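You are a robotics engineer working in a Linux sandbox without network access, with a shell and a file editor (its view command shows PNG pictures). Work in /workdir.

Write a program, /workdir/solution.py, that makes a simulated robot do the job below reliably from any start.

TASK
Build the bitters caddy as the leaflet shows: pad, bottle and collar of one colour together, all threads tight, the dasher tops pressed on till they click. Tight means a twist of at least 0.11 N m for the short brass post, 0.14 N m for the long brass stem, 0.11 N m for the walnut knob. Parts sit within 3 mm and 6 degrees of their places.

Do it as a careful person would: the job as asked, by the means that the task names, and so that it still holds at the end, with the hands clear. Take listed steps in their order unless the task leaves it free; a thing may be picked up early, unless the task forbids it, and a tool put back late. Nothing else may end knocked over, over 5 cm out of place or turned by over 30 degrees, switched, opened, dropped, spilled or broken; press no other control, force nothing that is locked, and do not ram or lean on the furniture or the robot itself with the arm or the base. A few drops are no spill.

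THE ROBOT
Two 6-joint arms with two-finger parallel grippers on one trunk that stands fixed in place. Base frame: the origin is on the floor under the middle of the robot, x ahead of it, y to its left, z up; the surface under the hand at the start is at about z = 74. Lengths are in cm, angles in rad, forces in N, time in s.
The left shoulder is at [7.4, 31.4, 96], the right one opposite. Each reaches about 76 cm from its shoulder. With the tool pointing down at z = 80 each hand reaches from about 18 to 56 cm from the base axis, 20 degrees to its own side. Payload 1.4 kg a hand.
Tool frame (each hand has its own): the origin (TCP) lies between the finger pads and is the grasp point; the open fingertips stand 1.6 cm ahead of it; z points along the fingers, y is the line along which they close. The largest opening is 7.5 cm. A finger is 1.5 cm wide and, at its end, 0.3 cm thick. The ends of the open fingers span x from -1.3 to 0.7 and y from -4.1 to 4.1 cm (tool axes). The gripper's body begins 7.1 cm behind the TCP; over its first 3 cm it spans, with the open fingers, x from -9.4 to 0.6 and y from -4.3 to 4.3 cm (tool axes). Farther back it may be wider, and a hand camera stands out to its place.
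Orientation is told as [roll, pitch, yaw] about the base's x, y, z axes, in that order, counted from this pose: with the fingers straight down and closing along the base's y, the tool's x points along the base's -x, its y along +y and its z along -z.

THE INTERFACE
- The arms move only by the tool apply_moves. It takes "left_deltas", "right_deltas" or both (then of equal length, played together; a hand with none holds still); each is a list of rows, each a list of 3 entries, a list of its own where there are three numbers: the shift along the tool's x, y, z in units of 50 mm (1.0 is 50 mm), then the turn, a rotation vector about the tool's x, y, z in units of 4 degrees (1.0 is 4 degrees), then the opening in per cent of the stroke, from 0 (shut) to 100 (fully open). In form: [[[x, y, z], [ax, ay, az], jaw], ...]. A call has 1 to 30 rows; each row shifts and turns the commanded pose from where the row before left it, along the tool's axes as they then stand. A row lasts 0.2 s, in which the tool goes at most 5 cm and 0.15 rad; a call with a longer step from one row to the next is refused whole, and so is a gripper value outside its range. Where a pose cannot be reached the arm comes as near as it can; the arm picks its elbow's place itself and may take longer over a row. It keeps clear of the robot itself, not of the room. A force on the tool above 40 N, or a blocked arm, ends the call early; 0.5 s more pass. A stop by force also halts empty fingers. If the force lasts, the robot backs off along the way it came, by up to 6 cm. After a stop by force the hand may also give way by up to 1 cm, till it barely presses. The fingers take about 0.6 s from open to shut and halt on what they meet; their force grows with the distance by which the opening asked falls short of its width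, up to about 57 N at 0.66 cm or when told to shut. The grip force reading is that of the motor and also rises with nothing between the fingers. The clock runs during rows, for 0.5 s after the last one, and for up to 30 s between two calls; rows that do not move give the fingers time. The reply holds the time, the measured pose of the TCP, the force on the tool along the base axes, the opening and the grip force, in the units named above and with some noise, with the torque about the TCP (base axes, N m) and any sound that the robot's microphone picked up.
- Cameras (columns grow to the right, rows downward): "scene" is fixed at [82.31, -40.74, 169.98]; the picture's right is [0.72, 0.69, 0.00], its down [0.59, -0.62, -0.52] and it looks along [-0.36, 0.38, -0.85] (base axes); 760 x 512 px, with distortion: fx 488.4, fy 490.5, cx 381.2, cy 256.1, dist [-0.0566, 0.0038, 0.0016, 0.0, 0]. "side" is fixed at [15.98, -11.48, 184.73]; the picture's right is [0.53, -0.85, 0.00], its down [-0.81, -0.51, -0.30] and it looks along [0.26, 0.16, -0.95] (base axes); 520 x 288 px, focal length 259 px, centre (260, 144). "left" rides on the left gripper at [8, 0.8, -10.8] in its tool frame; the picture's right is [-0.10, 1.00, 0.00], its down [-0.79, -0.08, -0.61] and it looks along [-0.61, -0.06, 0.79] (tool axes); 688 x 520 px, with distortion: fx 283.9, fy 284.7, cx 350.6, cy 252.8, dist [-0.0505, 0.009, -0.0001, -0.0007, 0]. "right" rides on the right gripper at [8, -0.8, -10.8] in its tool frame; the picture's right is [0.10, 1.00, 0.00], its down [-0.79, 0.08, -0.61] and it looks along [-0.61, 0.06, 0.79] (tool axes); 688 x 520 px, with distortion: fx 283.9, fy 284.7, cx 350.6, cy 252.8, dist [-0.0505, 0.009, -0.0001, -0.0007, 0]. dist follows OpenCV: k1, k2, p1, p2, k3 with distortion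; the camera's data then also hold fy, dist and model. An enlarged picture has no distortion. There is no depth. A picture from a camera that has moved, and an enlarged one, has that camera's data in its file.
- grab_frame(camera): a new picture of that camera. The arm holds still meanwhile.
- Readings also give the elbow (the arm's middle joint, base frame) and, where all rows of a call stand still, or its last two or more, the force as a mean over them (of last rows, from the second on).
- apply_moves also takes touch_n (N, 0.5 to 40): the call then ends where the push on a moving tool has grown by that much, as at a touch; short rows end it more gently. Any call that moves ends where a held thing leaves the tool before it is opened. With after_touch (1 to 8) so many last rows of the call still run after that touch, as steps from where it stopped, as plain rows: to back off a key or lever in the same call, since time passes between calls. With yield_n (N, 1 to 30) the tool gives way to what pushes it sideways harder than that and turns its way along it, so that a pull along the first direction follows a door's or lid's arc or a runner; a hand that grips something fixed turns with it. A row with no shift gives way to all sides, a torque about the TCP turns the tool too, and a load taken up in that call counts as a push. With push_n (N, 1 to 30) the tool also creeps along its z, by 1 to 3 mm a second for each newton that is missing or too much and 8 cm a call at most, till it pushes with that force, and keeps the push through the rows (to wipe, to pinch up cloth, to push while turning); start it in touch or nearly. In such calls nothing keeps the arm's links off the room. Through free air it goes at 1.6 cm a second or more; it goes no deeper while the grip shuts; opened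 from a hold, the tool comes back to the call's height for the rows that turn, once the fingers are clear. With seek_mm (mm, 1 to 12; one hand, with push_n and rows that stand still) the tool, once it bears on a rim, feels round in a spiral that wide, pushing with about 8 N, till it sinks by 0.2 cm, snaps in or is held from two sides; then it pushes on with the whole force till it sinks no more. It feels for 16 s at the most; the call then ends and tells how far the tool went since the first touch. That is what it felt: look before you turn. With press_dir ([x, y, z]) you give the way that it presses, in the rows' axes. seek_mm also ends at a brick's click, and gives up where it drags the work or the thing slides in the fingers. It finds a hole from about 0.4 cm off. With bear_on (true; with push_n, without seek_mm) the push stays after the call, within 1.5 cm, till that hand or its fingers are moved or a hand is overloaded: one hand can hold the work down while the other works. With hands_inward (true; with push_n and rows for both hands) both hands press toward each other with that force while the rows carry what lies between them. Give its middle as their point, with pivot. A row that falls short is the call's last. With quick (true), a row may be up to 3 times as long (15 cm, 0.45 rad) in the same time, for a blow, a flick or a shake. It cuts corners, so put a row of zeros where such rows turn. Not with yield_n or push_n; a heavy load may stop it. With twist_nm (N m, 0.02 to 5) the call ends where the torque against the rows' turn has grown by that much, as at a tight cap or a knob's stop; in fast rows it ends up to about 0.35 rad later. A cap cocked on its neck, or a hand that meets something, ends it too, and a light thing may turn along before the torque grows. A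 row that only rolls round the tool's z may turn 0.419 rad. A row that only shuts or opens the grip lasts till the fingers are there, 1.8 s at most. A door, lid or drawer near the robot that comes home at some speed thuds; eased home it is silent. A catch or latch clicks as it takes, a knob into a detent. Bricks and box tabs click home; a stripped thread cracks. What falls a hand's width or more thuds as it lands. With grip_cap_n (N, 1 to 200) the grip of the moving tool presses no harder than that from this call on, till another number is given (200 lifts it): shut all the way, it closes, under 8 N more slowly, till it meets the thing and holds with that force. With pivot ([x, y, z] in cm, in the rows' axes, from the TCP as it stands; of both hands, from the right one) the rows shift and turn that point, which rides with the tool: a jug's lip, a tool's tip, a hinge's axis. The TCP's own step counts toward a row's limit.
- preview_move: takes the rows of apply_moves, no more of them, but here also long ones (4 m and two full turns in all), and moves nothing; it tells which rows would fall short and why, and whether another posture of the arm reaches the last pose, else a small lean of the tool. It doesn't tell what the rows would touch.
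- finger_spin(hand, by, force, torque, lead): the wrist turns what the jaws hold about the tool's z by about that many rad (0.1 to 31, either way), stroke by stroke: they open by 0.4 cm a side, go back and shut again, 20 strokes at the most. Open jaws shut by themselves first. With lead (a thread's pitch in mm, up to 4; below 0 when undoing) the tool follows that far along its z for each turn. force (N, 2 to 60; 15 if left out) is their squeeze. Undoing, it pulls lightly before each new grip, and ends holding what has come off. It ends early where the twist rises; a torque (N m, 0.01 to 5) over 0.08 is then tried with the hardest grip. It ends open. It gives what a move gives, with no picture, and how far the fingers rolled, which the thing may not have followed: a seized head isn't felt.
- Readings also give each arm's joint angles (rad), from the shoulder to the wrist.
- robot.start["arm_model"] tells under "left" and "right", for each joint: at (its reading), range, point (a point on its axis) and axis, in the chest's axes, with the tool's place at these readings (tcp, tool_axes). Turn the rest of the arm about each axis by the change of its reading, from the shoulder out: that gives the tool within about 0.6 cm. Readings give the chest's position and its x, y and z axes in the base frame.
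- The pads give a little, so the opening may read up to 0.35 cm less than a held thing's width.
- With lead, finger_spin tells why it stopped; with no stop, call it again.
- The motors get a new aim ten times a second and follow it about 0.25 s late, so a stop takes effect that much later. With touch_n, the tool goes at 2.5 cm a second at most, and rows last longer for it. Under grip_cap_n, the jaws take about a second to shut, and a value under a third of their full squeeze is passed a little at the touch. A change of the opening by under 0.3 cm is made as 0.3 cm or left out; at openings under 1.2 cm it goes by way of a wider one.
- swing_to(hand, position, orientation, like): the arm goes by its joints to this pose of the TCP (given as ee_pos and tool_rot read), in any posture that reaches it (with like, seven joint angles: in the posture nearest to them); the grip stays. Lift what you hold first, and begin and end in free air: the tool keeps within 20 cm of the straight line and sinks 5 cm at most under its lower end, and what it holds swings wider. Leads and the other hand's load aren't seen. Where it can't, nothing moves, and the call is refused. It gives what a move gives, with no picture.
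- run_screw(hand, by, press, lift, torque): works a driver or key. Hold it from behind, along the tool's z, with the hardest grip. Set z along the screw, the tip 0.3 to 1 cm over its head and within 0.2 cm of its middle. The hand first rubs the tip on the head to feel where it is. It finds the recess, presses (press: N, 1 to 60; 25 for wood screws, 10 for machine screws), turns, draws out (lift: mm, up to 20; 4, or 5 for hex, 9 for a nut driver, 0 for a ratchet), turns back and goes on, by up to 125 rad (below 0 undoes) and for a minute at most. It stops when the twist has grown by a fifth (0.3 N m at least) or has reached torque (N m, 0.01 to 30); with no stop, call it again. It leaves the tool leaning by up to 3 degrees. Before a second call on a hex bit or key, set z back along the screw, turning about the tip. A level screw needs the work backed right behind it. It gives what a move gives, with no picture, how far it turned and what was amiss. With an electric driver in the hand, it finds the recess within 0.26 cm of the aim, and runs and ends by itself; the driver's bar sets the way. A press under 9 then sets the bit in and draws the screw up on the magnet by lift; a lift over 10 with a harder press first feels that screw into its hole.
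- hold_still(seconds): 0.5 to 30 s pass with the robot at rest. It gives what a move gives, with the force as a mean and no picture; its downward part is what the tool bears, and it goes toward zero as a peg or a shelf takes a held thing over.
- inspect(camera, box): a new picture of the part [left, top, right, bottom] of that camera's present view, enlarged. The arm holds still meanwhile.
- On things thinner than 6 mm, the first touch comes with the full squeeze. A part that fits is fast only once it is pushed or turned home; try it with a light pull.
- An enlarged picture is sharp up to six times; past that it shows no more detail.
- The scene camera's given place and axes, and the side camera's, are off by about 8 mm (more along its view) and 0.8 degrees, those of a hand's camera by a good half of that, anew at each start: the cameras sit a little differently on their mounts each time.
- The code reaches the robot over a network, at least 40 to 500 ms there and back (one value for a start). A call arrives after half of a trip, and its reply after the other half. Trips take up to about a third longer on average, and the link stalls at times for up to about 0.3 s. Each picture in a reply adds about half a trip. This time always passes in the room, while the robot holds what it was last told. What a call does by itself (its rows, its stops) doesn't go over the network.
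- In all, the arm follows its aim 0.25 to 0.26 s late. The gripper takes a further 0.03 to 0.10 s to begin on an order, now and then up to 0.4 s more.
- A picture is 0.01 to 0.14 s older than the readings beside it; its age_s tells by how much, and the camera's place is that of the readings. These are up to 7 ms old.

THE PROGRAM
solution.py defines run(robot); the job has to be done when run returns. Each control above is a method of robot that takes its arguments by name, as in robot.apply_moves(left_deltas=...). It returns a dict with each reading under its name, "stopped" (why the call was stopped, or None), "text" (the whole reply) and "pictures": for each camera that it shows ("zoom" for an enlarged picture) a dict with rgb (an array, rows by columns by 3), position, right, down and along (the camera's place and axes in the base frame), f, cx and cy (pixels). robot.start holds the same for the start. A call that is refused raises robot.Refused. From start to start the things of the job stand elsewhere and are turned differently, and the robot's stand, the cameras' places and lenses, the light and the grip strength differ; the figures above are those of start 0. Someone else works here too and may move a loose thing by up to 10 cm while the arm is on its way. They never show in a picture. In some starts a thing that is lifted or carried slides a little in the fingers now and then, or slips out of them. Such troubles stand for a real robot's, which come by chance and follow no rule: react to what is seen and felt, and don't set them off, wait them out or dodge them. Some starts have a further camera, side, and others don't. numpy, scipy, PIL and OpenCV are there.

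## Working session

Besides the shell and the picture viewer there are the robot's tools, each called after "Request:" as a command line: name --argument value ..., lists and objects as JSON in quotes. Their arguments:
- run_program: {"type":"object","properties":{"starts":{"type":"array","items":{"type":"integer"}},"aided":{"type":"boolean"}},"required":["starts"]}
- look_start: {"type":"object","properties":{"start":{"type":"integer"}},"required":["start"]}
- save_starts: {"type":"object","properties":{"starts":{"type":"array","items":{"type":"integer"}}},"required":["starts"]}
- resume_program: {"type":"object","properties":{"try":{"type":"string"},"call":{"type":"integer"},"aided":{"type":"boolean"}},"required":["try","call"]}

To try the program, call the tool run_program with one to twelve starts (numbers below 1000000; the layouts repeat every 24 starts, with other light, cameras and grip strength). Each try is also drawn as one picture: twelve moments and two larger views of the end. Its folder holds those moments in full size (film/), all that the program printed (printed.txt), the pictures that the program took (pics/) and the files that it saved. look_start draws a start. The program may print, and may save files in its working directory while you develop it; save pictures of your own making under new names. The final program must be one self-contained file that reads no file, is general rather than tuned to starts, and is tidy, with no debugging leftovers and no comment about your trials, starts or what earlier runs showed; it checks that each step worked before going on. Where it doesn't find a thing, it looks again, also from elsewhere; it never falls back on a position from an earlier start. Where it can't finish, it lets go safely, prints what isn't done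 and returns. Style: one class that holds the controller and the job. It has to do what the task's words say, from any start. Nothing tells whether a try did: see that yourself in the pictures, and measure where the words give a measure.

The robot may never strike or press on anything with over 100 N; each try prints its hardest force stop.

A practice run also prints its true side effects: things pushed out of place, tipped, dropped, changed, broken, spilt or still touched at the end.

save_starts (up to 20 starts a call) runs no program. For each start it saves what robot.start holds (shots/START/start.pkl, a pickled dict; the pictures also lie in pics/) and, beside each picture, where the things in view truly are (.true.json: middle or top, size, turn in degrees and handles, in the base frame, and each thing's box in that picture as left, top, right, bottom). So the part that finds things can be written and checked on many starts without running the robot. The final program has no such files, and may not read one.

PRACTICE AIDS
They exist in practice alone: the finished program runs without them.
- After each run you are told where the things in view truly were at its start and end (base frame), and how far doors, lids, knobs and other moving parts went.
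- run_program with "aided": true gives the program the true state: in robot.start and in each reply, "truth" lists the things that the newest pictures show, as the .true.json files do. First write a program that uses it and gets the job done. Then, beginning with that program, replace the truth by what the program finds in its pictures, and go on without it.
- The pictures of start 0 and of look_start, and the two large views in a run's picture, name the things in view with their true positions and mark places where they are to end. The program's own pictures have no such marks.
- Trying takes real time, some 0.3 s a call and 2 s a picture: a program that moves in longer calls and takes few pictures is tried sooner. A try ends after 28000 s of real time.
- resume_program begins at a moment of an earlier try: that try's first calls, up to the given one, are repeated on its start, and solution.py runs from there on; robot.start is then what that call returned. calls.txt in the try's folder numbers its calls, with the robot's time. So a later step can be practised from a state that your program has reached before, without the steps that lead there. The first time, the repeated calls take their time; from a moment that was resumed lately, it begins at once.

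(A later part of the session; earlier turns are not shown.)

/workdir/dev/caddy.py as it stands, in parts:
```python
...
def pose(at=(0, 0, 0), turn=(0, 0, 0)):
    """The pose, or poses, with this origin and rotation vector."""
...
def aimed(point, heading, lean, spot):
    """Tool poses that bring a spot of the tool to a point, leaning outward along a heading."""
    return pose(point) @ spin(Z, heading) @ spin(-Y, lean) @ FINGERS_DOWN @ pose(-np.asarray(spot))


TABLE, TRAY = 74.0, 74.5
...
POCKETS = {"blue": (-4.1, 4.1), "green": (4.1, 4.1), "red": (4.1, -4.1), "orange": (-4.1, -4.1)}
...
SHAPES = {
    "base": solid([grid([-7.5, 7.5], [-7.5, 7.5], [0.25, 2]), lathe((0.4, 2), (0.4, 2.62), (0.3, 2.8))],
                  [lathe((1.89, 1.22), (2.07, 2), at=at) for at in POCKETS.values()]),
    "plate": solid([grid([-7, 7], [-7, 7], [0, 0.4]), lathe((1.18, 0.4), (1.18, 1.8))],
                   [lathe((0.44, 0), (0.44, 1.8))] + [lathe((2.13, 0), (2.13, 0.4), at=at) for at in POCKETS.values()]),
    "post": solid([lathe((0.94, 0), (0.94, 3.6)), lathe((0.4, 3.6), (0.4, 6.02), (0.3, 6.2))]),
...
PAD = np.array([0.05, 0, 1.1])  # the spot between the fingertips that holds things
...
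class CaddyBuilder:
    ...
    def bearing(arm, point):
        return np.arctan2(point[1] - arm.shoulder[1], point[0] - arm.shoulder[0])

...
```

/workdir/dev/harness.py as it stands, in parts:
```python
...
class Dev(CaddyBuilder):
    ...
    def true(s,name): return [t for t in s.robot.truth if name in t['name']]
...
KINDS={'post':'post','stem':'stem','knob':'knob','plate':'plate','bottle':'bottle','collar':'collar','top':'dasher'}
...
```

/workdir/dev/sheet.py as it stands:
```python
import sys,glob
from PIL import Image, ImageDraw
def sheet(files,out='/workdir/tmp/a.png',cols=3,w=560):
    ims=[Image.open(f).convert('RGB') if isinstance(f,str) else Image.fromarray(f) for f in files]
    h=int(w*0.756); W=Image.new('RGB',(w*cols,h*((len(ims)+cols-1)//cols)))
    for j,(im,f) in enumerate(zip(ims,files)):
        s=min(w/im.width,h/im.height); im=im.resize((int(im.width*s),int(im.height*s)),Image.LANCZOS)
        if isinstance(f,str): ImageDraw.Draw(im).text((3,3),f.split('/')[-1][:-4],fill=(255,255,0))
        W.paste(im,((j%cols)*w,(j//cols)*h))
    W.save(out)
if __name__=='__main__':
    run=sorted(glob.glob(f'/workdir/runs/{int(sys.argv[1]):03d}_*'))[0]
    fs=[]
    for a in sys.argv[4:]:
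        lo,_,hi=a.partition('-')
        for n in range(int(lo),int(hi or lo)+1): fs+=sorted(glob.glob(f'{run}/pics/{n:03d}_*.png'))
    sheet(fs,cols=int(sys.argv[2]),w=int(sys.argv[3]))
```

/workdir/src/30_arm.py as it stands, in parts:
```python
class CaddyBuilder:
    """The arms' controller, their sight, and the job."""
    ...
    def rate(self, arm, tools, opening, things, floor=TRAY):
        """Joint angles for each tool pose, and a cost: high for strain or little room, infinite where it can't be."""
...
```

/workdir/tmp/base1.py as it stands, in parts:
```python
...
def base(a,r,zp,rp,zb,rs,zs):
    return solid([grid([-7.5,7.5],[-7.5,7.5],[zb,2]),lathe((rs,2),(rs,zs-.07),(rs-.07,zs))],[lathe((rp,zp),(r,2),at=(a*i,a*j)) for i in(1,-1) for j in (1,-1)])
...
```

```bash
cd /workdir; cat dev/harness.py dev/build.py dev/ed.py dev/show.py; cat solution.py; cat tmp/det.py
```

```text
import sys,pickle,os,time,traceback,glob
sys.path.insert(0,'/workdir/dev')
os.environ.setdefault('OMP_NUM_THREADS','1'); os.environ.setdefault('OPENBLAS_NUM_THREADS','1')
import caddy
from caddy import *
cv2.setNumThreads(1)
np.set_printoptions(precision=3, suppress=True, linewidth=200)
class Tap:
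    def __init__(s,robot,n=0): s._r=robot; s.n=n; s.start=robot.start; s.Refused=robot.Refused; s.truth=robot.start.get('truth'); s.log=[]
    def __getattr__(s,k):
        f=getattr(s._r,k)
        def g(**a):
            r=f(**a); s.n+=1
            if r.get('truth'): s.truth=r['truth']
            if r.get('stopped'): print(f'[{s.n}] STOPPED',r['stopped'][:200])
            extra=[l for l in r['text'].split('\n') if not l.startswith(('left','right','chest','time')) and l.strip()] if 'time' in r else []
            if extra and not r.get('stopped'): print(f'[{s.n}]',' | '.join(extra)[:300])
            if 'time' in r:
                h=a.get('hand') or ('left' if 'left_deltas' in a else 'right')
                with open('trace.txt','a') as o: print(s.n,k[:5],h[0],len(a.get(h+'_deltas',[])),'t',r['time'],r[h+'_ee_pos'],r[h+'_tool_rot'],'w',r[h+'_grip_width'],r[h+'_grasp_force'],'F',r.get(h+'_mean force',r[h+'_contact_force']),r[h+'_moment'],*extra,file=o)
            return r
        return g
def vec(T): return np.r_[T[:3,3],np.degrees(Rotation.from_matrix(T[:3,:3]).as_rotvec())]
def dif(A,B): d=difference(A,B); return np.r_[d[:3],np.degrees(d[3:])]
class Dev(CaddyBuilder):
    DRAW=True; KEEP=False
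    def __init__(s,robot,state=None):
        if state:
            run,call=state; f=glob.glob(f'/workdir/runs/{run:03d}_*/state_{call}.pkl')[0]
            s.__dict__.update(pickle.load(open(f,'rb'))); s.robot=Tap(robot,call)
            for p in s.parts: p.shape=SHAPES[p.kind]
        else: super().__init__(Tap(robot))
        s._drawn={}
    def say(s,*a):
        with open('log.txt','a') as o: print(f'[{s.robot.n}]',*a,file=o)
    def mark(s,name=''):
        d={k:v for k,v in s.__dict__.items() if k not in('robot','_drawn')}; d['reply']=dict(s.reply,pictures=None)
        pickle.dump(d,open(f'state_{s.robot.n}.pkl','wb')); s.say('=====',name,f't={s.reply["time"]:.0f} cpu={time.process_time():.0f}')
    def look(s,*a,**k):
        sh=super().look(*a,**k); sh.n=s.robot.n
        pickle.dump(dict(pose=sh.pose,focus=sh.focus,centre=sh.centre,hand=sh.hand.pose,width=sh.arm.width,arm=sh.arm.name,joints=sh.arm.joints),open(f'shot_{sh.n}.pkl','wb')); return sh
    def fit(s,shot,shape,frame,doubt,covers=(),*a,**k):
        T,share=super().fit(shot,shape,frame,doubt,covers,*a,**k)
        s._share=share
        if s.DRAW and share>.15:
            if shot.n not in s._drawn: s._drawn={shot.n:(255*(shot.rgb/255.)**.7).astype(np.uint8)}
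            im=s._drawn[shot.n]; P,uv,n=s.outline(shot,shape,T,250,covers)
            if len(uv):
                for u in uv: cv2.circle(im,tuple(np.round(u*16).astype(int).tolist()),14,(255,0,255),-1,cv2.LINE_AA,4)
                cv2.putText(im,f'{share:.2f}',tuple(np.clip(uv.min(0),15,480).astype(int).tolist()),0,.5,(255,255,0),1)
            cv2.imwrite(f'fit_{shot.n:04d}.jpg',im[...,::-1])
        return T,share
    def true(s,name): return [t for t in s.robot.truth if name in t['name']]
def raw_file(d,n):
    ns=sorted(int(f.split('_')[-1][:-4]) for f in glob.glob(d+'/shot_*.pkl')); ps=sorted(glob.glob(d+'/pics/*_zoom.png'),key=lambda f:int(os.path.basename(f).split('_')[0]))
    return ps[ns.index(n)-len(ns)] if n in ns else None
def load_shot(run,n):
    d=glob.glob(f'/workdir/runs/{run:03d}_*')[0] if isinstance(run,int) else run
    m=pickle.load(open(f'{d}/shot_{n}.pkl','rb')); rgb=cv2.imread(raw_file(d,n))[...,::-1].copy()
    return Record(pose=m['pose'],focus=m['focus'],centre=m['centre'],rgb=rgb,image=cv2.GaussianBlur(rgb.astype(np.float32),(0,0),.8),fields={},n=n,width=m['width'],joints=m['joints'],armname=m['arm'],
                  hand=Record(shape=hand_shape(round(m['width'],1)).without_camera,pose=m['hand']))
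def _cal(s):
    s._cal=CaddyBuilder.calibrate(s); return s._cal
Dev.calibrate=_cal
def _settle(s,arm,*a):
    e=lambda:(moved(kinematics(arm.true,arm.goal)[0],[PAD])-moved(s.tool(arm),[PAD]))[0]*10
    e0=e(); n=s.robot.n; r=CaddyBuilder.settle(s,arm,*a)
    if getattr(s,'VS',0): s.say('settle',e0.round(1),'->',e().round(1),s.robot.n-n,'bias',(arm.bias*1e3).round(0))
    return r
Dev.settle=_settle
KINDS={'post':'post','stem':'stem','knob':'knob','plate':'plate','bottle':'bottle','collar':'collar','top':'dasher'}
def true_parts(truth):
    out=[]
    for t in truth:
        w=t['name'].split(); k=KINDS.get(w[-1])
        if k:
            T=pose([*t['centre'][:2],t['foot_top_z'][0]],Z*np.radians(t['yaw']))
            out.append(Record(kind=k,colour=w[0] if w[0] in POCKETS else None,shape=SHAPES[k],pose=T,placed=False,t=t))
    return out
def report_cal(s):
    print=s.say; r=s._cal; print((r.x[:30].reshape(2,15)*np.r_[[57.3]*6,1,1,1,[57.3]*3,1,1,1]).round(2)); f=r.fun[30:].reshape(-1,6)*([.4]*3+[.172]*3); print('views',[len(a.views) for a in s.arms],'rms',f.std(0).round(2),'max',abs(f).max(0).round(2),'base',vec(s.base.pose))

def _fmt(a):
    if isinstance(a,np.ndarray) and a.shape==(4,4): return vec(a).round(2)
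    if isinstance(a,(float,np.floating)): return round(float(a),2)
    return a
Dev.tell=lambda s,*a: s.say(*map(_fmt,a))
def _sp(s,shot,part,*a,**k):
    T=part.pose; r=CaddyBuilder.sight_part(s,shot,part,*a,**k); s.say('  saw',part.kind,r,round(s._share,2),dif(T,part.pose).round(2)); return r
def _sh(s,shot):
    T=shot.arm.grasp; r=CaddyBuilder.sight_held(s,shot); s.say('  held',r,round(s._share,2),dif(T,shot.arm.grasp).round(2)); return r
Dev.sight_part=_sp; Dev.sight_held=_sh
import glob
def build():
    s=''.join(open(f).read() for f in sorted(glob.glob('/workdir/src/*.py')))
    return s
if __name__=='__main__':
    open('/workdir/dev/caddy.py','w').write(build())
import os
def P(f): return f if f.startswith('/') else '/workdir/src/'+f
def sub(f,a,b):
    f=P(f); s=open(f).read(); assert s.count(a)>=1,(f,a); open(f,'w').write(s.replace(a,b,1))
def between(f,a,b,new):
    f=P(f); s=open(f).read(); i=s.index(a); j=s.index(b,i+1) if b else len(s); open(f,'w').write(s[:i]+new+s[j:])
def build(): os.system('python3 /workdir/dev/build.py')
import sys,glob,os
from sheet import sheet
from harness import raw_file
run=sorted(glob.glob(f'/workdir/runs/{int(sys.argv[1].split(":")[0]):03d}_start'+(sys.argv[1].split(':')[1] if ':' in sys.argv[1] else '*')))[0]
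fs=[]
for a in sys.argv[4:]:
    raw=a.endswith('r'); lo,_,hi=a.rstrip('r').partition('-')
    for n in range(int(lo),int(hi or lo)+1):
        f=f'{run}/fit_{n:04d}.jpg'
        fs+=[f] if os.path.exists(f) and not raw else [x for x in [raw_file(run,n)] if x]
names=[os.path.basename(f) for f in fs]; print(names)
sheet(fs,cols=int(sys.argv[2]),w=int(sys.argv[3]))
import sys; sys.path.insert(0,'/workdir/dev')
from harness import *
def run(robot):
    d=Dev(robot); pickle.dump(robot.start['truth'],open('truth0.pkl','wb'))
    d.prepare(); report_cal(d); d.mark('prepared'); tr={}
    for arm,spots in ((d.right,[(35,-22),(57,-20),(57,-42),(35,-44)]),(d.left,[(33,28),(55,28),(55,50),(33,50)])):
        for s in spots:
            p=np.array([*s,TRAY+1]); ok=d.view(arm,p,36,0,0,TRAY+14); d.say(s,ok,vec(d.tool(arm)),arm.joints)
            sh=d.look(arm,p+grid([-9,9],[-9,9],[0]),4); tr[sh.n]=d.robot.truth
        d.park(arm)
    pickle.dump(tr,open('truths.pkl','wb')); d.mark('surveyed')
import sys; sys.path.insert(0,'/workdir/dev')
from harness import *
def rests(kind,lying):
    shape=SHAPES[kind]
    turns=spin(Z,np.arange(18)*np.pi/36) if kind=='plate' else np.eye(4)[None]
    if lying:
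        turns=spin(Z,np.arange(36)*np.pi/18)@pose(shape.cloud[:,0].max()*Z,Y*np.pi/2)@pose(-shape.middle)
    return turns
def cands(B,shot,kind,lying,covers):
    shape=SHAPES[kind]; tiles=grid(np.arange(20,75,7),np.arange(-63,71,7),[TRAY-.25]); px=project(shot,tiles)
    tiles=tiles[((px>-20)&(px<np.array(shot.rgb.shape[1::-1])+20)).all(1)&(norm(tiles-shot.pose[:3,3],axis=1)<55)]
    shifts=grid(*[np.arange(-14,15)*.25]*2,[0]); out=[]
    for t in tiles:
        R=rests(kind,lying); S=np.array([B.scan(shot,shape,pose(t)@r,shifts,.25,covers) for r in R]); best=S.max(0).astype(np.float32).reshape(29,29)
        for i in np.flatnonzero((best==cv2.dilate(best,np.ones((11,11))))&(best>.15)):
            out.append((best.flat[i],pose(t+shifts[i])@R[S[:,i].argmax()]))
    return sorted(out,key=lambda c:-c[0])[:10]
if __name__=='__main__':
  rows=[]
  for st in map(int,sys.argv[2:]):
    run=f'/workdir/runs/023_start{st}'; B=CaddyBuilder.__new__(CaddyBuilder); B.__dict__.update(pickle.load(open(sorted(glob.glob(run+'/state_*.pkl'))[-1],'rb'))); B.base.shape=SHAPES['base']
    tr=pickle.load(open(run+'/truths.pkl','rb')); T={}
    for L in [pickle.load(open(run+'/truth0.pkl','rb')),*tr.values()]:
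        for t in L: T[(t['name'],round(t['centre'][0]),round(t['centre'][1]))]=t
    TP=true_parts(T.values()); t0=time.time()
    for n in tr:
        shot=load_shot(run,n); cov=[shot.hand,B.base]; hsv=None
        for kind,ly in [(k,0) for k in KINDS.values()]+[('post',1)]:
            for sc,F in cands(B,shot,kind,ly,cov):
                sh=SHAPES[kind]; F2,share=B.fit(shot,sh,F,[.5,.5,.3,.008,.008,.1 if ly or kind=='plate' else .001],cov,pose(moved(F,[sh.middle])[0]))
                P,uv,_=B.outline(shot,sh,F2,200,cov)
                if len(P)<10: continue
                vis=len(P)/len(B.outline(Record(pose=shot.pose,focus=shot.focus,centre=shot.centre+2000,image=np.zeros((5000,5000,0))),sh,F2,200)[0])
                col=sample(shot.image,project(shot,moved(F2@np.diag([.8,.8,1,1])@inv(F2),P)))[:,0]
                c=moved(F2,[sh.middle])[0]; m=min(TP,key=lambda p:norm(p.t['centre'][:2]-c[:2])); dist=norm(m.t['centre'][:2]-c[:2])
                rows.append(dict(st=st,n=n,kind=kind,ly=ly,sc=sc,share=share,vis=vis,col=col,pose=F2,c=c,near=m.t['name'],nk=m.kind,nc=m.colour,dist=dist,good=m.kind==kind and dist<1.8 and (m.t['tilt']>45)==ly))
    print(st,len(TP),time.time()-t0,flush=True)
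  pickle.dump(rows,open(f'tmp/det{sys.argv[1]}.pkl','wb'))
```

View /workdir/start0/pics/000_scene.png

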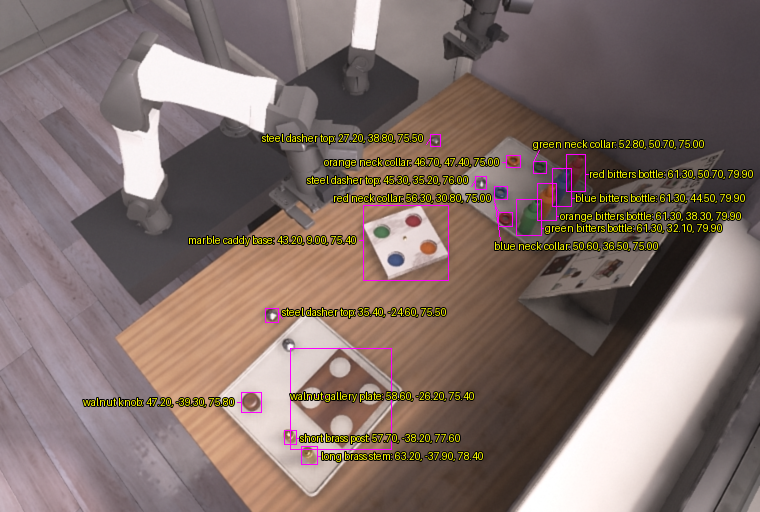

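```bash
cd /workdir; cat > tmp/t.py <<'E'
import sys; sys.path.insert(0,'/workdir/dev')
from harness import *
R=pickle.load(open('tmp/det0.pkl','rb'))+pickle.load(open('tmp/det1.pkl','rb'))
print(len(R))
for kind,ly in [(k,0) for k in KINDS.values()]+[('post',1)]:
    g=[r for r in R if r['kind']==kind and r['ly']==ly and r['good'] and r['vis']>.7]; b=[r for r in R if r['kind']==kind and r['ly']==ly and not r['good'] and r['vis']>.7]
    q=lambda L,k,p:np.percentile([r[k] for r in L],p).round(2) if L else None
    print(kind,ly,len(g),len(b),'sc',q(g,'sc',[0,10,50,90]),q(b,'sc',[50,90,99,100]),'share',q(g,'share',[0,10,50,90]),q(b,'share',[50,90,99,100]))
E
python3 tmp/t.py; cd dev; python3 show.py 23:25 4 480 60-200r
```

```text
7488
post 0 4 530 sc [0.38 0.45 0.66 0.71] [0.35 0.51 0.76 0.93] share [0.54 0.63 0.83 0.84] [0.26 0.41 0.59 0.69]
stem 0 14 376 sc [0.44 0.55 0.74 0.78] [0.36 0.51 0.76 0.81] share [0.36 0.86 0.92 0.94] [0.26 0.41 0.52 0.91]
knob 0 42 595 sc [0.48 0.6  0.85 0.94] [0.58 0.78 0.89 0.95] share [0.28 0.44 0.98 0.99] [0.35 0.59 0.67 0.74]
plate 0 37 284 sc [0.25 0.29 0.65 0.75] [0.28 0.35 0.49 0.75] share [0.18 0.26 0.86 0.9 ] [0.19 0.34 0.91 0.91]
bottle 0 74 274 sc [0.27 0.35 0.55 0.64] [0.28 0.42 0.55 0.62] share [0.27 0.5  0.59 0.66] [0.18 0.27 0.48 0.59]
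collar 0 174 519 sc [0.31 0.47 0.71 0.83] [0.43 0.58 0.83 0.88] share [0.16 0.27 0.77 0.86] [0.26 0.42 0.75 0.85]
dasher 0 63 661 sc [0.32 0.38 0.52 0.63] [0.47 0.6  0.74 0.79] share [0.21 0.26 0.53 0.71] [0.3  0.46 0.55 0.79]
post 1 29 413 sc [0.33 0.38 0.58 0.64] [0.43 0.63 0.82 0.88] share [0.2  0.38 0.63 0.82] [0.32 0.47 0.65 0.87]
['078_zoom.png', '080_zoom.png', '083_zoom.png', '085_zoom.png', '089_zoom.png', '091_zoom.png', '093_zoom.png', '096_zoom.png']
```

View /workdir/tmp/a.png

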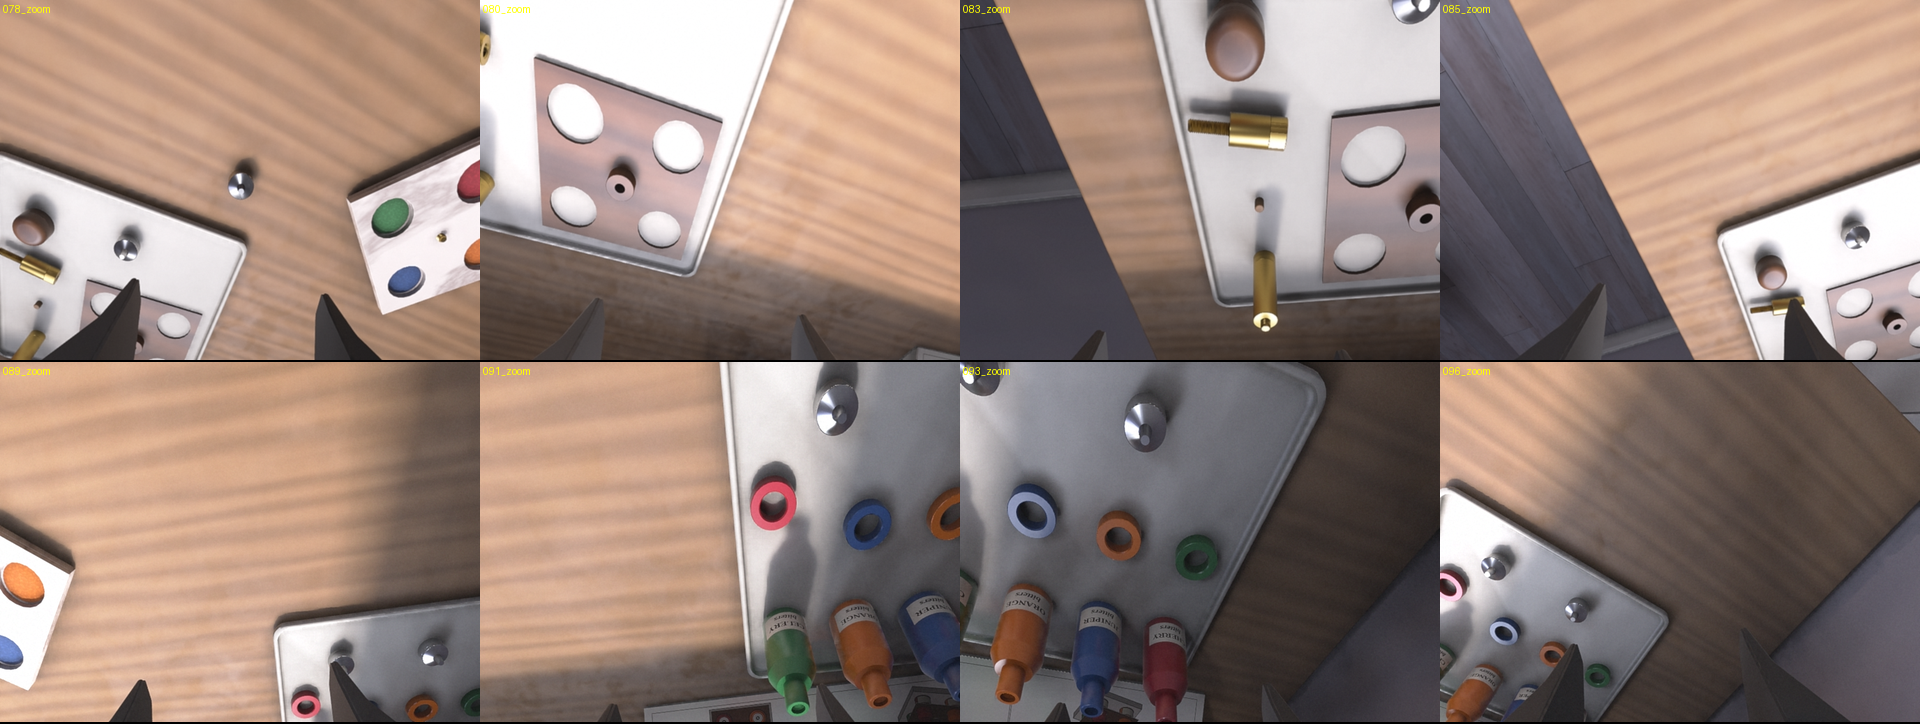

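```bash
cd /workdir; cat > tmp/t.py <<'E'
import sys; sys.path.insert(0,'/workdir/dev')
from harness import *
R=pickle.load(open('tmp/det0.pkl','rb'))+pickle.load(open('tmp/det1.pkl','rb'))
def hsv(r):
    h=cv2.cvtColor(r['col'][None].astype(np.float32)/255,cv2.COLOR_RGB2HSV)[0]
    z=(h[:,1]*np.exp(1j*np.radians(h[:,0]))).mean()
    return np.array([np.degrees(np.angle(z))%360,abs(z),np.median(h[:,1]),h[:,2].mean(),h[:,2].std()]).round(2)
for kind,ly in [(k,0) for k in KINDS.values()]+[('post',1)]:
    L=[r for r in R if r['kind']==kind and r['ly']==ly and r['vis']>.7]
    # best per true part
    best={}
    for r in L:
        if r['good']:
            k=(r['st'],r['near'],round(r['c'][0]/3),round(r['c'][1]/3)) if kind=='dasher' else (r['st'],r['near'])
            if k not in best or r['share']>best[k]['share']: best[k]=r
    print('==',kind,ly,len(best),np.sort([r['share'] for r in best.values()]).round(2))
    if kind in('post','stem','knob','plate','dasher'):
        H=np.array([hsv(r) for r in best.values()]); print(H.min(0),H.max(0))
    else:
        for c in POCKETS:
            H=np.array([hsv(r) for r in L if r['good'] and r['nc']==c and r['share']>.45]); H[:,0]=(H[:,0]+60)%360-60; print(c,H.min(0),H.max(0))
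    for r in sorted([r for r in L if not r['good']],key=lambda r:-r['share'])[:10]:
        print('   ',r['st'],r['n'],round(r['share'],2),round(r['sc'],2),r['c'].round(1),r['near'],round(r['dist'],1),hsv(r))
E
python3 tmp/t.py
```

```text
== post 0 1 [0.84]
[39.06  0.4   0.45  0.57  0.27] [39.06  0.4   0.45  0.57  0.27]
    30 61 0.69 0.78 [ 62.2 -38.5  77.3] long brass stem 0.4 [37.08  0.49  0.48  0.51  0.06]
    41 67 0.68 0.69 [ 61.  -27.   77.1] long brass stem 0.9 [38.98  0.5   0.49  0.42  0.05]
    41 74 0.65 0.45 [70.8 51.2 77.2] orange bitters bottle 9.9 [22.03  0.69  0.68  0.48  0.11]
    42 73 0.63 0.73 [ 61.  -39.1  77.5] long brass stem 1.7 [43.21  0.42  0.44  0.33  0.04]
    31 61 0.62 0.93 [ 62.2 -37.9  77.1] long brass stem 0.2 [38.49  0.48  0.45  0.37  0.03]
    47 66 0.59 0.53 [ 60.3 -41.7  77.7] long brass stem 1.5 [41.71  0.42  0.45  0.47  0.18]
    41 63 0.59 0.44 [ 62.2 -27.2  77.5] long brass stem 0.5 [40.1   0.43  0.47  0.55  0.16]
    32 78 0.58 0.52 [ 61.7 -38.2  77.4] long brass stem 0.6 [36.86  0.51  0.54  0.54  0.12]
    44 74 0.58 0.43 [69.  26.5 77.2] green bitters bottle 7.7 [134.23   0.23   0.31   0.5    0.24]
    33 64 0.57 0.39 [ 62.6 -43.3  78.2] long brass stem 0.4 [35.84  0.51  0.57  0.69  0.13]
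== stem 0 11 [0.85 0.89 0.9  0.91 0.92 0.93 0.93 0.93 0.94 0.95 0.96]
[35.42  0.26  0.31  0.48  0.17] [47.12  0.43  0.53  0.73  0.3 ]
    36 68 0.91 0.65 [ 62.4 -50.1  78.1] long brass stem 2.0 [41.36  0.3   0.36  0.62  0.21]
    30 76 0.55 0.44 [58.2 36.2 78.4] orange bitters bottle 3.7 [245.55   0.05   0.09   0.54   0.1 ]
    24 70 0.54 0.52 [ 32.6 -24.9  78.7] steel dasher top 2.9 [20.04  0.2   0.23  0.5   0.18]
    24 70 0.53 0.44 [ 58.1 -38.3  77.7] short brass post 0.4 [34.82  0.29  0.26  0.42  0.19]
    32 89 0.52 0.47 [23.9 46.1 77.9] steel dasher top 2.3 [345.71   0.08   0.07   0.54   0.13]
    32 85 0.52 0.44 [59.7 34.5 77.9] orange bitters bottle 2.1 [20.75  0.27  0.22  0.87  0.13]
    30 74 0.5 0.44 [59.5 36.2 79. ] orange bitters bottle 2.8 [297.33   0.04   0.12   0.51   0.1 ]
    31 76 0.48 0.45 [57.7 36.7 78.6] blue neck collar 2.5 [7.51 0.08 0.04 0.39 0.06]
    47 66 0.48 0.47 [ 59.9 -41.7  77.1] long brass stem 1.9 [40.17  0.34  0.4   0.47  0.13]
    24 81 0.47 0.38 [59.2 30.5 78.6] green bitters bottle 2.7 [65.7   0.08  0.06  0.26  0.06]
== knob 0 12 [0.97 0.98 0.98 0.98 0.99 0.99 0.99 0.99 0.99 0.99 1.   1.  ]
[4.56 0.11 0.12 0.32 0.12] [357.01   0.32   0.35   0.62   0.23]
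    31 70 0.74 0.89 [51.7 45.2 75.5] orange neck collar 1.3 [21.31  0.56  0.66  0.46  0.09]
    31 70 0.73 0.95 [51.7 45.2 75.5] orange neck collar 1.3 [21.31  0.56  0.66  0.46  0.09]
    36 75 0.7 0.87 [49.1 29.2 75.3] blue neck collar 1.3 [222.26   0.49   0.52   0.63   0.11]
    42 84 0.7 0.77 [49.8 30.9 74.9] red neck collar 0.9 [351.3    0.59   0.64   0.67   0.19]
    31 72 0.69 0.78 [47.8 31.6 75. ] red neck collar 1.4 [349.99   0.55   0.56   0.5    0.08]
    31 72 0.69 0.77 [47.8 31.6 75. ] red neck collar 1.4 [349.99   0.55   0.56   0.5    0.08]
    44 74 0.67 0.85 [50.5 25.9 74.8] red neck collar 0.4 [338.23   0.24   0.24   0.72   0.23]
    24 83 0.66 0.8 [45.3 48.3 75.4] orange neck collar 1.7 [22.18  0.74  0.77  0.38  0.02]
    30 70 0.65 0.75 [47.1 31.6 75.1] red neck collar 0.9 [336.15   0.24   0.29   0.73   0.17]
    30 70 0.65 0.74 [47.1 31.6 75.1] red neck collar 0.9 [336.15   0.24   0.29   0.73   0.17]
== plate 0 11 [0.84 0.85 0.86 0.87 0.87 0.89 0.89 0.9  0.9  0.9  0.92]
[0.4  0.04 0.06 0.37 0.1 ] [354.84   0.17   0.14   0.87   0.2 ]
    36 68 0.91 0.49 [ 58.4 -37.9  75.3] walnut gallery plate 1.8 [264.64   0.07   0.09   0.72   0.16]
    36 68 0.91 0.48 [ 58.4 -37.9  75.3] walnut gallery plate 1.8 [264.64   0.07   0.09   0.72   0.16]
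    36 68 0.91 0.75 [ 58.4 -37.9  75.3] walnut gallery plate 1.8 [264.61   0.07   0.09   0.72   0.16]
    36 68 0.91 0.74 [ 58.4 -37.9  75.3] walnut gallery plate 1.8 [264.61   0.07   0.09   0.72   0.16]
    30 63 0.47 0.37 [ 58.3 -34.8  75.2] long brass stem 5.1 [299.63   0.04   0.04   0.92   0.09]
    42 75 0.46 0.4 [ 57.  -34.9  75.6] short brass post 5.7 [232.41   0.11   0.14   0.6    0.16]
    30 63 0.46 0.45 [ 58.3 -34.8  75.2] long brass stem 5.1 [299.75   0.04   0.04   0.92   0.09]
    31 63 0.44 0.46 [ 58.2 -34.2  75.1] long brass stem 5.6 [326.28   0.05   0.04   0.52   0.08]
    36 68 0.42 0.34 [ 58.5 -29.7  75.2] walnut gallery plate 6.4 [274.25   0.05   0.09   0.74   0.11]
    32 76 0.42 0.42 [ 57.7 -34.2  75.2] long brass stem 6.0 [357.43   0.08   0.05   0.8    0.09]
== bottle 0 43 [0.37 0.49 0.49 0.5  0.5  0.51 0.51 0.52 0.53 0.55 0.55 0.56 0.57 0.57 0.57 0.58 0.58 0.59 0.59 0.59 0.59 0.59 0.6  0.6  0.61 0.62 0.62 0.62 0.62 0.62 0.62 0.63 0.64 0.65 0.65 0.65 0.66 0.66 0.67
 0.67 0.67 0.72 0.73]
blue [221.1    0.29   0.34   0.23   0.06] [233.08   0.5    0.5    0.73   0.19]
green [102.27   0.21   0.25   0.22   0.06] [141.38   0.32   0.4    0.61   0.21]
red [-11.05   0.46   0.5    0.24   0.04] [-3.27  0.58  0.62  0.76  0.17]
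orange [17.8   0.5   0.58  0.31  0.05] [22.92  0.64  0.7   0.86  0.19]
    33 71 0.59 0.62 [60.5 35.  79.7] orange bitters bottle 1.9 [21.11  0.6   0.66  0.6   0.07]
    33 71 0.57 0.53 [60.4 41.2 79.9] blue bitters bottle 1.9 [226.18   0.36   0.39   0.4    0.08]
    33 73 0.53 0.52 [60.1 47.6 79.6] red bitters bottle 2.2 [356.64   0.54   0.58   0.43   0.06]
    33 73 0.45 0.46 [60.2 41.4 79.5] blue bitters bottle 2.2 [230.38   0.33   0.38   0.4    0.1 ]
    42 82 0.36 0.42 [44.4 30.4 79.3] steel dasher top 4.9 [353.44   0.21   0.03   0.61   0.18]
    31 76 0.33 0.51 [54.3 36.4 79.7] blue neck collar 2.1 [237.23   0.05   0.04   0.37   0.08]
    30 70 0.33 0.42 [42.3 30.9 79.8] red neck collar 5.7 [292.42   0.09   0.12   0.83   0.13]
    41 72 0.33 0.25 [63.8 44.4 79.8] green bitters bottle 3.4 [126.61   0.25   0.32   0.33   0.07]
    25 70 0.33 0.38 [44.1 30.6 79.8] steel dasher top 4.8 [355.13   0.16   0.05   0.79   0.16]
    32 80 0.32 0.33 [ 49.  -40.7  79.7] walnut knob 3.5 [22.61  0.1   0.05  0.76  0.15]
== collar 0 47 [0.46 0.5  0.54 0.64 0.69 0.71 0.71 0.72 0.74 0.74 0.75 0.76 0.77 0.78 0.78 0.78 0.79 0.79 0.8  0.8  0.8  0.8  0.82 0.83 0.83 0.83 0.84 0.84 0.85 0.85 0.85 0.85 0.86 0.86 0.86 0.86 0.86 0.86 0.87
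 0.87 0.88 0.88 0.88 0.89 0.9  0.91 0.91]
blue [220.15   0.14   0.11   0.22   0.06] [232.91   0.49   0.63   0.66   0.31]
green [119.53   0.23   0.29   0.18   0.04] [152.57   0.35   0.45   0.63   0.24]
red [-34.95   0.2    0.1    0.24   0.08] [-4.43  0.54  0.64  0.75  0.31]
orange [13.6   0.4   0.43  0.28  0.09] [23.06  0.65  0.77  0.8   0.26]
    33 75 0.85 0.74 [51.3 34.7 73.9] blue neck collar 2.0 [225.19   0.21   0.15   0.57   0.29]
    33 73 0.84 0.84 [51.8 35.1 74.2] blue neck collar 2.0 [226.33   0.22   0.19   0.53   0.28]
    33 73 0.84 0.84 [51.8 35.1 74.2] blue neck collar 2.0 [226.33   0.22   0.19   0.53   0.28]
    33 73 0.79 0.87 [51.7 41.4 74.5] orange neck collar 2.2 [17.06  0.51  0.58  0.59  0.22]
    33 73 0.79 0.86 [51.7 41.4 74.5] orange neck collar 2.2 [17.06  0.51  0.58  0.59  0.22]
    33 75 0.76 0.81 [51.2 41.  74.2] orange neck collar 2.2 [17.46  0.54  0.56  0.59  0.21]
    33 71 0.72 0.88 [52.  41.3 74.8] orange neck collar 1.9 [21.85  0.64  0.8   0.59  0.19]
    33 71 0.72 0.84 [52.1 35.  74.7] blue neck collar 1.9 [222.5    0.38   0.46   0.45   0.14]
    24 85 0.67 0.59 [51.2 51.6 74.6] green neck collar 1.8 [130.83   0.28   0.34   0.18   0.04]
    33 73 0.67 0.72 [53.5 46.9 74.6] green neck collar 2.3 [126.91   0.29   0.38   0.33   0.08]
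== dasher 0 34 [0.28 0.33 0.35 0.42 0.42 0.42 0.44 0.45 0.53 0.54 0.56 0.57 0.6  0.6  0.6  0.62 0.62 0.62 0.63 0.65 0.66 0.66 0.66 0.69 0.69 0.7  0.7  0.7  0.72 0.73 0.73 0.76 0.79 0.88]
[16.62  0.03  0.04  0.38  0.08] [355.03   0.19   0.21   0.78   0.28]
    32 74 0.79 0.47 [ 45.  -25.8  75.6] steel dasher top 11.5 [320.83   0.05   0.06   0.56   0.18]
    42 79 0.62 0.55 [ 36.7 -27.6  75.1] steel dasher top 7.8 [223.18   0.12   0.16   0.56   0.25]
    33 66 0.61 0.55 [ 34.2 -26.1  74.8] steel dasher top 5.0 [19.56  0.14  0.11  0.77  0.19]
    27 69 0.59 0.43 [ 36.7 -24.4  75.5] steel dasher top 9.1 [357.92   0.06   0.05   0.67   0.24]
    30 67 0.58 0.57 [ 34.8 -28.3  74.8] steel dasher top 6.8 [338.28   0.04   0.05   0.64   0.25]
    30 76 0.56 0.42 [51.7 51.3 75.8] green neck collar 1.2 [144.52   0.3    0.35   0.31   0.1 ]
    31 74 0.55 0.38 [71.4 35.8 75.8] orange bitters bottle 10.4 [9.9  0.17 0.2  0.35 0.13]
    44 72 0.54 0.56 [50.  25.5 75.9] red neck collar 1.0 [342.5    0.2    0.08   0.59   0.3 ]
    31 70 0.53 0.5 [51.2 45.3 75.7] orange neck collar 1.8 [20.72  0.59  0.63  0.43  0.14]
    44 78 0.52 0.49 [51.7 39.4 75.8] orange neck collar 1.1 [16.14  0.39  0.33  0.57  0.21]
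== post 1 11 [0.48 0.61 0.63 0.63 0.67 0.76 0.79 0.8  0.81 0.86 0.92]
[25.98  0.13  0.04  0.38  0.12] [44.66  0.47  0.5   0.68  0.18]
    36 68 0.87 0.78 [ 53.  -50.5  75. ] short brass post 1.9 [42.03  0.38  0.4   0.57  0.1 ]
    32 74 0.77 0.68 [ 54.3 -41.3  75. ] short brass post 2.3 [36.3   0.46  0.52  0.53  0.16]
    30 61 0.71 0.7 [ 64.  -39.2  75.4] long brass stem 2.0 [37.39  0.49  0.49  0.51  0.06]
    31 74 0.66 0.41 [70.6 34.1 75. ] green bitters bottle 9.5 [17.42  0.23  0.25  0.49  0.16]
    33 64 0.66 0.52 [ 53.1 -45.2  74.7] short brass post 2.6 [35.57  0.41  0.53  0.76  0.19]
    32 78 0.64 0.42 [ 54.4 -41.3  74.8] short brass post 2.4 [34.99  0.37  0.45  0.62  0.17]
    31 61 0.64 0.82 [ 63.9 -38.6  75.3] long brass stem 1.7 [38.91  0.48  0.45  0.38  0.03]
    36 79 0.59 0.48 [61.5 41.6 75.1] red bitters bottle 0.9 [326.15   0.07   0.07   0.49   0.13]
    47 66 0.58 0.42 [ 48.8 -44.5  75. ] short brass post 3.8 [40.34  0.22  0.25  0.53  0.17]
    31 65 0.58 0.44 [ 55.2 -37.9  74.5] short brass post 2.7 [36.63  0.35  0.49  0.44  0.15]
```

```bash
cd /workdir; cat > tmp/t2.py <<'E'
import sys; sys.path.insert(0,'/workdir/dev')
from harness import *
run='/workdir/runs/023_start25'; B=CaddyBuilder.__new__(CaddyBuilder); B.__dict__.update(pickle.load(open(sorted(glob.glob(run+'/state_*.pkl'))[-1],'rb'))); B.base.shape=SHAPES['base']
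arm=B.right; print(arm.limits, arm.shoulder)
H=np.arange(24)*np.pi/12
for lean,z in ((0.76,1.1),(-0.81,2.8),(-0.7,1.1),(0.87,2.8)):
  print('lean',lean)
  for x in (24,28,32,36,40,44,48):
    row=[]
    for y in (-36,-30,-24,-18,-12,-6,0,6,12,18):
        T=aimed([x,y,TABLE+z],H,lean,PAD); c=sum(B.rate(arm,pose(r*Z)@T,3.4,[],TABLE-3)[1] for r in (0,4))/2; i=c.argmin()
        row.append(f'{c[i]:4.1f}@{(np.degrees(H[i]-B.bearing(arm,[x,y]))+180)%360-180:4.0f}')
    print(x,' '.join(row))
E
python3 tmp/t2.py; cat > tmp/t.py <<'E'
import json,glob
for s in range(24):
    T={}
    for f in glob.glob(f'/workdir/shots/{s}/**/*.true.json',recursive=True):
        d=json.load(open(f)); d=d['things'] if isinstance(d,dict) and 'things' in d else d
        for t in d: T[(t['name'],round(t['centre'][0]),round(t['centre'][1]))]=t
    if s==0: print({k[0] for k in T})
    print(s,[(k[0].split()[-1][:4],k[1],k[2]) for k in T if k[0].split()[-1] in('top','post','stem','knob','base','plate')])
E
python3 tmp/t.py
```

```text
[[-2.503 -1.456  0.6   -1.456  0.115 -1.979]
 [ 2.939  1.979  2.974  1.456  3.027  1.979]] [  6.01 -30.02  91.9 ]
lean 0.76
24  0.4@  48  0.5@ -60  0.4@ -49  0.3@  41  0.1@ -30  0.0@  -8  0.0@   1  0.0@  -3  0.0@  -7  0.0@   6
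28  0.3@ -45  0.3@ -45  0.3@ -45  0.1@ -29  0.0@   6  0.0@  -3  0.0@  -9  0.0@   1  0.0@  -2  0.0@  -5
32  0.0@  -2  0.0@ -15  0.0@   2  0.0@   5  0.0@  -5  0.0@   2  0.0@  -4  0.0@   6  0.0@   2  0.0@  -2
36  0.0@  -4  0.0@  -0  0.0@   4  0.0@  -7  0.0@  -1  0.0@  -9  0.0@  -0  0.0@  -5  0.0@   6  0.0@   2
40  0.0@  -5  0.0@  -0  0.0@   5  0.0@  -4  0.0@   2  0.0@  -5  0.0@   4  0.0@  -2  0.0@  -6  0.0@   5
44  0.0@  -6  0.0@  -0  0.0@  -9  0.0@  -3  0.0@   5  0.0@  -2  0.0@  -8  0.0@   2  0.0@  -3  0.0@  -7
48  0.0@  -7  0.0@  -0  0.0@  -8  0.0@  -1  0.0@  -8  0.0@   0  0.0@  -6  0.0@   4  0.0@  -0  0.0@  -4
lean -0.81
24  0.0@  18  0.0@  15  0.0@  26  0.1@  41  0.1@  60  0.2@  67  0.3@  76  0.3@  87  0.5@  98  0.6@ 111
28  0.1@  45  0.1@  45  0.1@  45  0.1@  46  0.2@  66  0.2@  72  0.3@  81  0.4@  91  0.5@ 103  0.6@-110
32  0.1@  58  0.1@  60  0.1@  62  0.2@  65  0.2@  70  0.3@  77  0.3@  86  0.4@  96  0.5@-103  0.6@ 118
36  0.2@  71  0.2@  60  0.2@  64  0.2@  68  0.3@  74  0.3@  81  0.4@  90  0.5@ 100  0.6@ 111  0.7@-118
40  0.3@  70  0.2@  75  0.3@  80  0.3@ -79  0.3@  77  0.4@  85  0.4@  94  0.5@ 103  0.6@ 114  inf@ -55
44  0.3@  84  0.3@  75  0.3@  81  0.3@  87  0.4@ -85  0.4@ -92  0.6@ -98  0.6@ 107  0.7@ 117  inf@ -52
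48  0.4@  98  0.4@  90  0.4@  97  0.4@  89  0.4@  97  0.5@ 105  0.6@-111  0.7@-116  1.0@ 120  inf@ -49
lean -0.7
24  0.0@   3  0.0@  -0  0.0@  -4  0.0@  11  0.1@  30  0.1@  52  0.2@  61  0.3@ -78  0.4@  98  0.5@ 111
28  0.0@  15  0.0@  -0  0.0@  15  0.0@  31  0.1@  51  0.2@  57  0.2@  66  0.3@  91  0.4@ 103  0.5@-110
32  0.1@  43  0.1@  45  0.1@  47  0.1@  50  0.1@  55  0.2@  62  0.3@ -79  0.4@  96  0.5@-103  0.6@ 118
36  0.1@  56  0.1@  60  0.1@ -56  0.2@  68  0.2@  74  0.3@  81  0.3@  90  0.4@ -95  0.5@ 111  0.6@ 122
40  0.2@  70  0.2@  60  0.2@  65  0.2@  71  0.2@  77  0.3@  85  0.4@  94  0.5@ 103  0.5@ 114  inf@ -55
44  0.3@  69  0.2@  75  0.3@  81  0.3@ -78  0.3@  80  0.3@  88  0.4@  97  0.5@ 107  0.6@-123  inf@ -52
48  0.3@  83  0.3@  90  0.3@  82  0.3@  89  0.4@  97  0.5@ 105  0.5@-111  0.6@-116  1.2@ 120  inf@ -49
lean 0.87
24  0.6@  48  0.6@ -60  0.5@ -49  0.4@  41  0.2@ -30  0.0@  -8  0.0@   1  0.0@  -3  0.0@  -7  0.0@   6
28  0.4@ -45  0.4@ -45  0.4@ -45  0.3@  31  0.0@  -9  0.0@  -3  0.0@  -9  0.0@   1  0.0@  -2  0.0@  -5
32  0.2@  28  0.2@ -30  0.2@ -28  0.0@   5  0.0@  -5  0.0@   2  0.0@  -4  0.0@   6  0.0@   2  0.0@  -2
36  0.0@  -4  0.0@  -0  0.0@   4  0.0@  -7  0.0@  -1  0.0@  -9  0.0@  -0  0.0@  -5  0.0@   6  0.0@   2
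40  0.0@  -5  0.0@  -0  0.0@   5  0.0@  -4  0.0@   2  0.0@  -5  0.0@   4  0.0@  -2  0.0@  -6  0.0@   5
44  0.0@  -6  0.0@  -0  0.0@   6  0.0@  -3  0.0@   5  0.0@  -2  0.0@  -8  0.0@   2  0.0@  -3  0.0@  -7
48  0.0@  -7  0.0@  -0  0.0@  -8  0.0@  -1  0.0@  -8  0.0@   0  0.0@  -6  0.0@   4  0.0@  -0  0.0@  -4
{'orange neck collar', 'green bitters bottle', 'marble caddy base', 'green neck collar', 'red neck collar', 'walnut gallery plate', 'orange bitters bottle', 'blue neck collar', 'steel dasher top', 'blue bitters bottle', 'red bitters bottle', 'walnut knob', 'short brass post', 'long brass stem'}
0 [('base', 43, 9), ('plat', 59, -26), ('post', 58, -38), ('stem', 63, -38), ('knob', 47, -39), ('top', 27, 39), ('top', 45, 35), ('top', 35, -25)]
1 [('base', 45, 6), ('plat', 58, -26), ('post', 51, -39), ('stem', 62, -38), ('knob', 46, -39), ('top', 45, 44), ('top', 45, 35), ('top', 45, -29)]
2 [('base', 53, 14), ('plat', 60, -21), ('post', 58, -33), ('stem', 64, -33), ('knob', 48, -33), ('top', 45, 54), ('top', 45, 40), ('top', 35, -21)]
3 [('base', 52, 3), ('plat', 59, -30), ('post', 53, -42), ('stem', 63, -42), ('knob', 47, -43), ('top', 46, 45), ('top', 45, 30), ('top', 46, -24)]
4 [('base', 51, 10), ('plat', 59, -23), ('post', 58, -35), ('stem', 64, -34), ('knob', 48, -36), ('top', 45, 50), ('top', 45, 40), ('top', 34, -27)]
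5 [('base', 51, 4), ('plat', 60, -27), ('post', 60, -39), ('stem', 65, -38), ('knob', 50, -41), ('top', 45, 44), ('top', 45, 35), ('top', 43, -23)]
6 [('base', 51, 14), ('plat', 58, -26), ('post', 54, -38), ('stem', 62, -38), ('knob', 46, -39), ('top', 45, 44), ('top', 47, 49), ('top', 36, -22)]
7 [('base', 43, 7), ('plat', 58, -26), ('post', 52, -38), ('stem', 62, -38), ('knob', 46, -39), ('top', 43, 49), ('top', 45, 35), ('top', 46, -22)]
8 [('base', 47, 2), ('plat', 58, -26), ('post', 53, -40), ('stem', 62, -38), ('knob', 46, -39), ('top', 26, 45), ('top', 45, 39), ('top', 34, -30)]
9 [('base', 43, 4), ('plat', 49, -32), ('post', 52, -43), ('stem', 62, -43), ('knob', 46, -44), ('top', 44, 43), ('top', 45, 30), ('top', 35, -31)]
10 [('base', 45, 10), ('plat', 58, -26), ('post', 57, -38), ('stem', 62, -38), ('knob', 46, -39), ('top', 45, 44), ('top', 45, 35), ('top', 45, -28)]
11 [('base', 44, 12), ('plat', 58, -26), ('post', 57, -38), ('stem', 62, -38), ('knob', 46, -39), ('top', 44, 50), ('top', 45, 35), ('top', 44, -24)]
12 [('base', 47, -2), ('plat', 58, -36), ('post', 53, -49), ('stem', 62, -48), ('knob', 46, -49), ('top', 46, 38), ('top', 45, 25), ('top', 33, -38)]
13 [('base', 54, 4), ('plat', 58, -26), ('post', 58, -38), ('stem', 64, -38), ('knob', 48, -40), ('top', 44, 48), ('top', 45, 35), ('top', 44, -26)]
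14 [('base', 53, 1), ('plat', 58, -26), ('post', 57, -38), ('stem', 62, -38), ('knob', 46, -39), ('top', 45, 44), ('top', 45, 35), ('top', 33, -28)]
15 [('base', 48, 13), ('plat', 58, -26), ('post', 57, -38), ('stem', 62, -38), ('knob', 46, -39), ('top', 45, 39), ('top', 27, 40), ('top', 46, -22)]
16 [('base', 54, 2), ('plat', 59, -33), ('post', 57, -45), ('stem', 62, -45), ('knob', 46, -45), ('top', 42, 44), ('top', 27, 35), ('top', 36, -24)]
17 [('base', 46, 17), ('plat', 58, -15), ('post', 58, -28), ('stem', 62, -27), ('knob', 46, -27), ('top', 45, 54), ('top', 46, 45), ('top', 43, -10)]
18 [('base', 47, 2), ('plat', 58, -26), ('post', 53, -38), ('stem', 62, -38), ('knob', 46, -39), ('top', 45, 44), ('top', 45, 35), ('top', 36, -20)]
19 [('base', 42, 10), ('plat', 58, -25), ('post', 55, -38), ('stem', 63, -38), ('knob', 47, -38), ('top', 45, 44), ('top', 45, 35), ('top', 47, -30)]
20 [('base', 54, 1), ('plat', 59, -29), ('post', 49, -25), ('stem', 61, -43), ('knob', 45, -43), ('top', 30, 45), ('top', 45, 30), ('top', 35, -26)]
21 [('base', 42, 8), ('plat', 60, -31), ('post', 54, -44), ('stem', 63, -44), ('knob', 47, -43), ('top', 46, 40), ('top', 45, 30), ('top', 33, -29)]
22 [('base', 51, 9), ('plat', 58, -26), ('post', 50, -39), ('stem', 62, -38), ('knob', 46, -39), ('top', 45, 44), ('top', 45, 35), ('top', 34, -20)]
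23 [('base', 49, 13), ('plat', 58, -29), ('post', 52, -42), ('stem', 62, -41), ('knob', 46, -41), ('top', 42, 49), ('top', 45, 35), ('top', 35, -26)]
```

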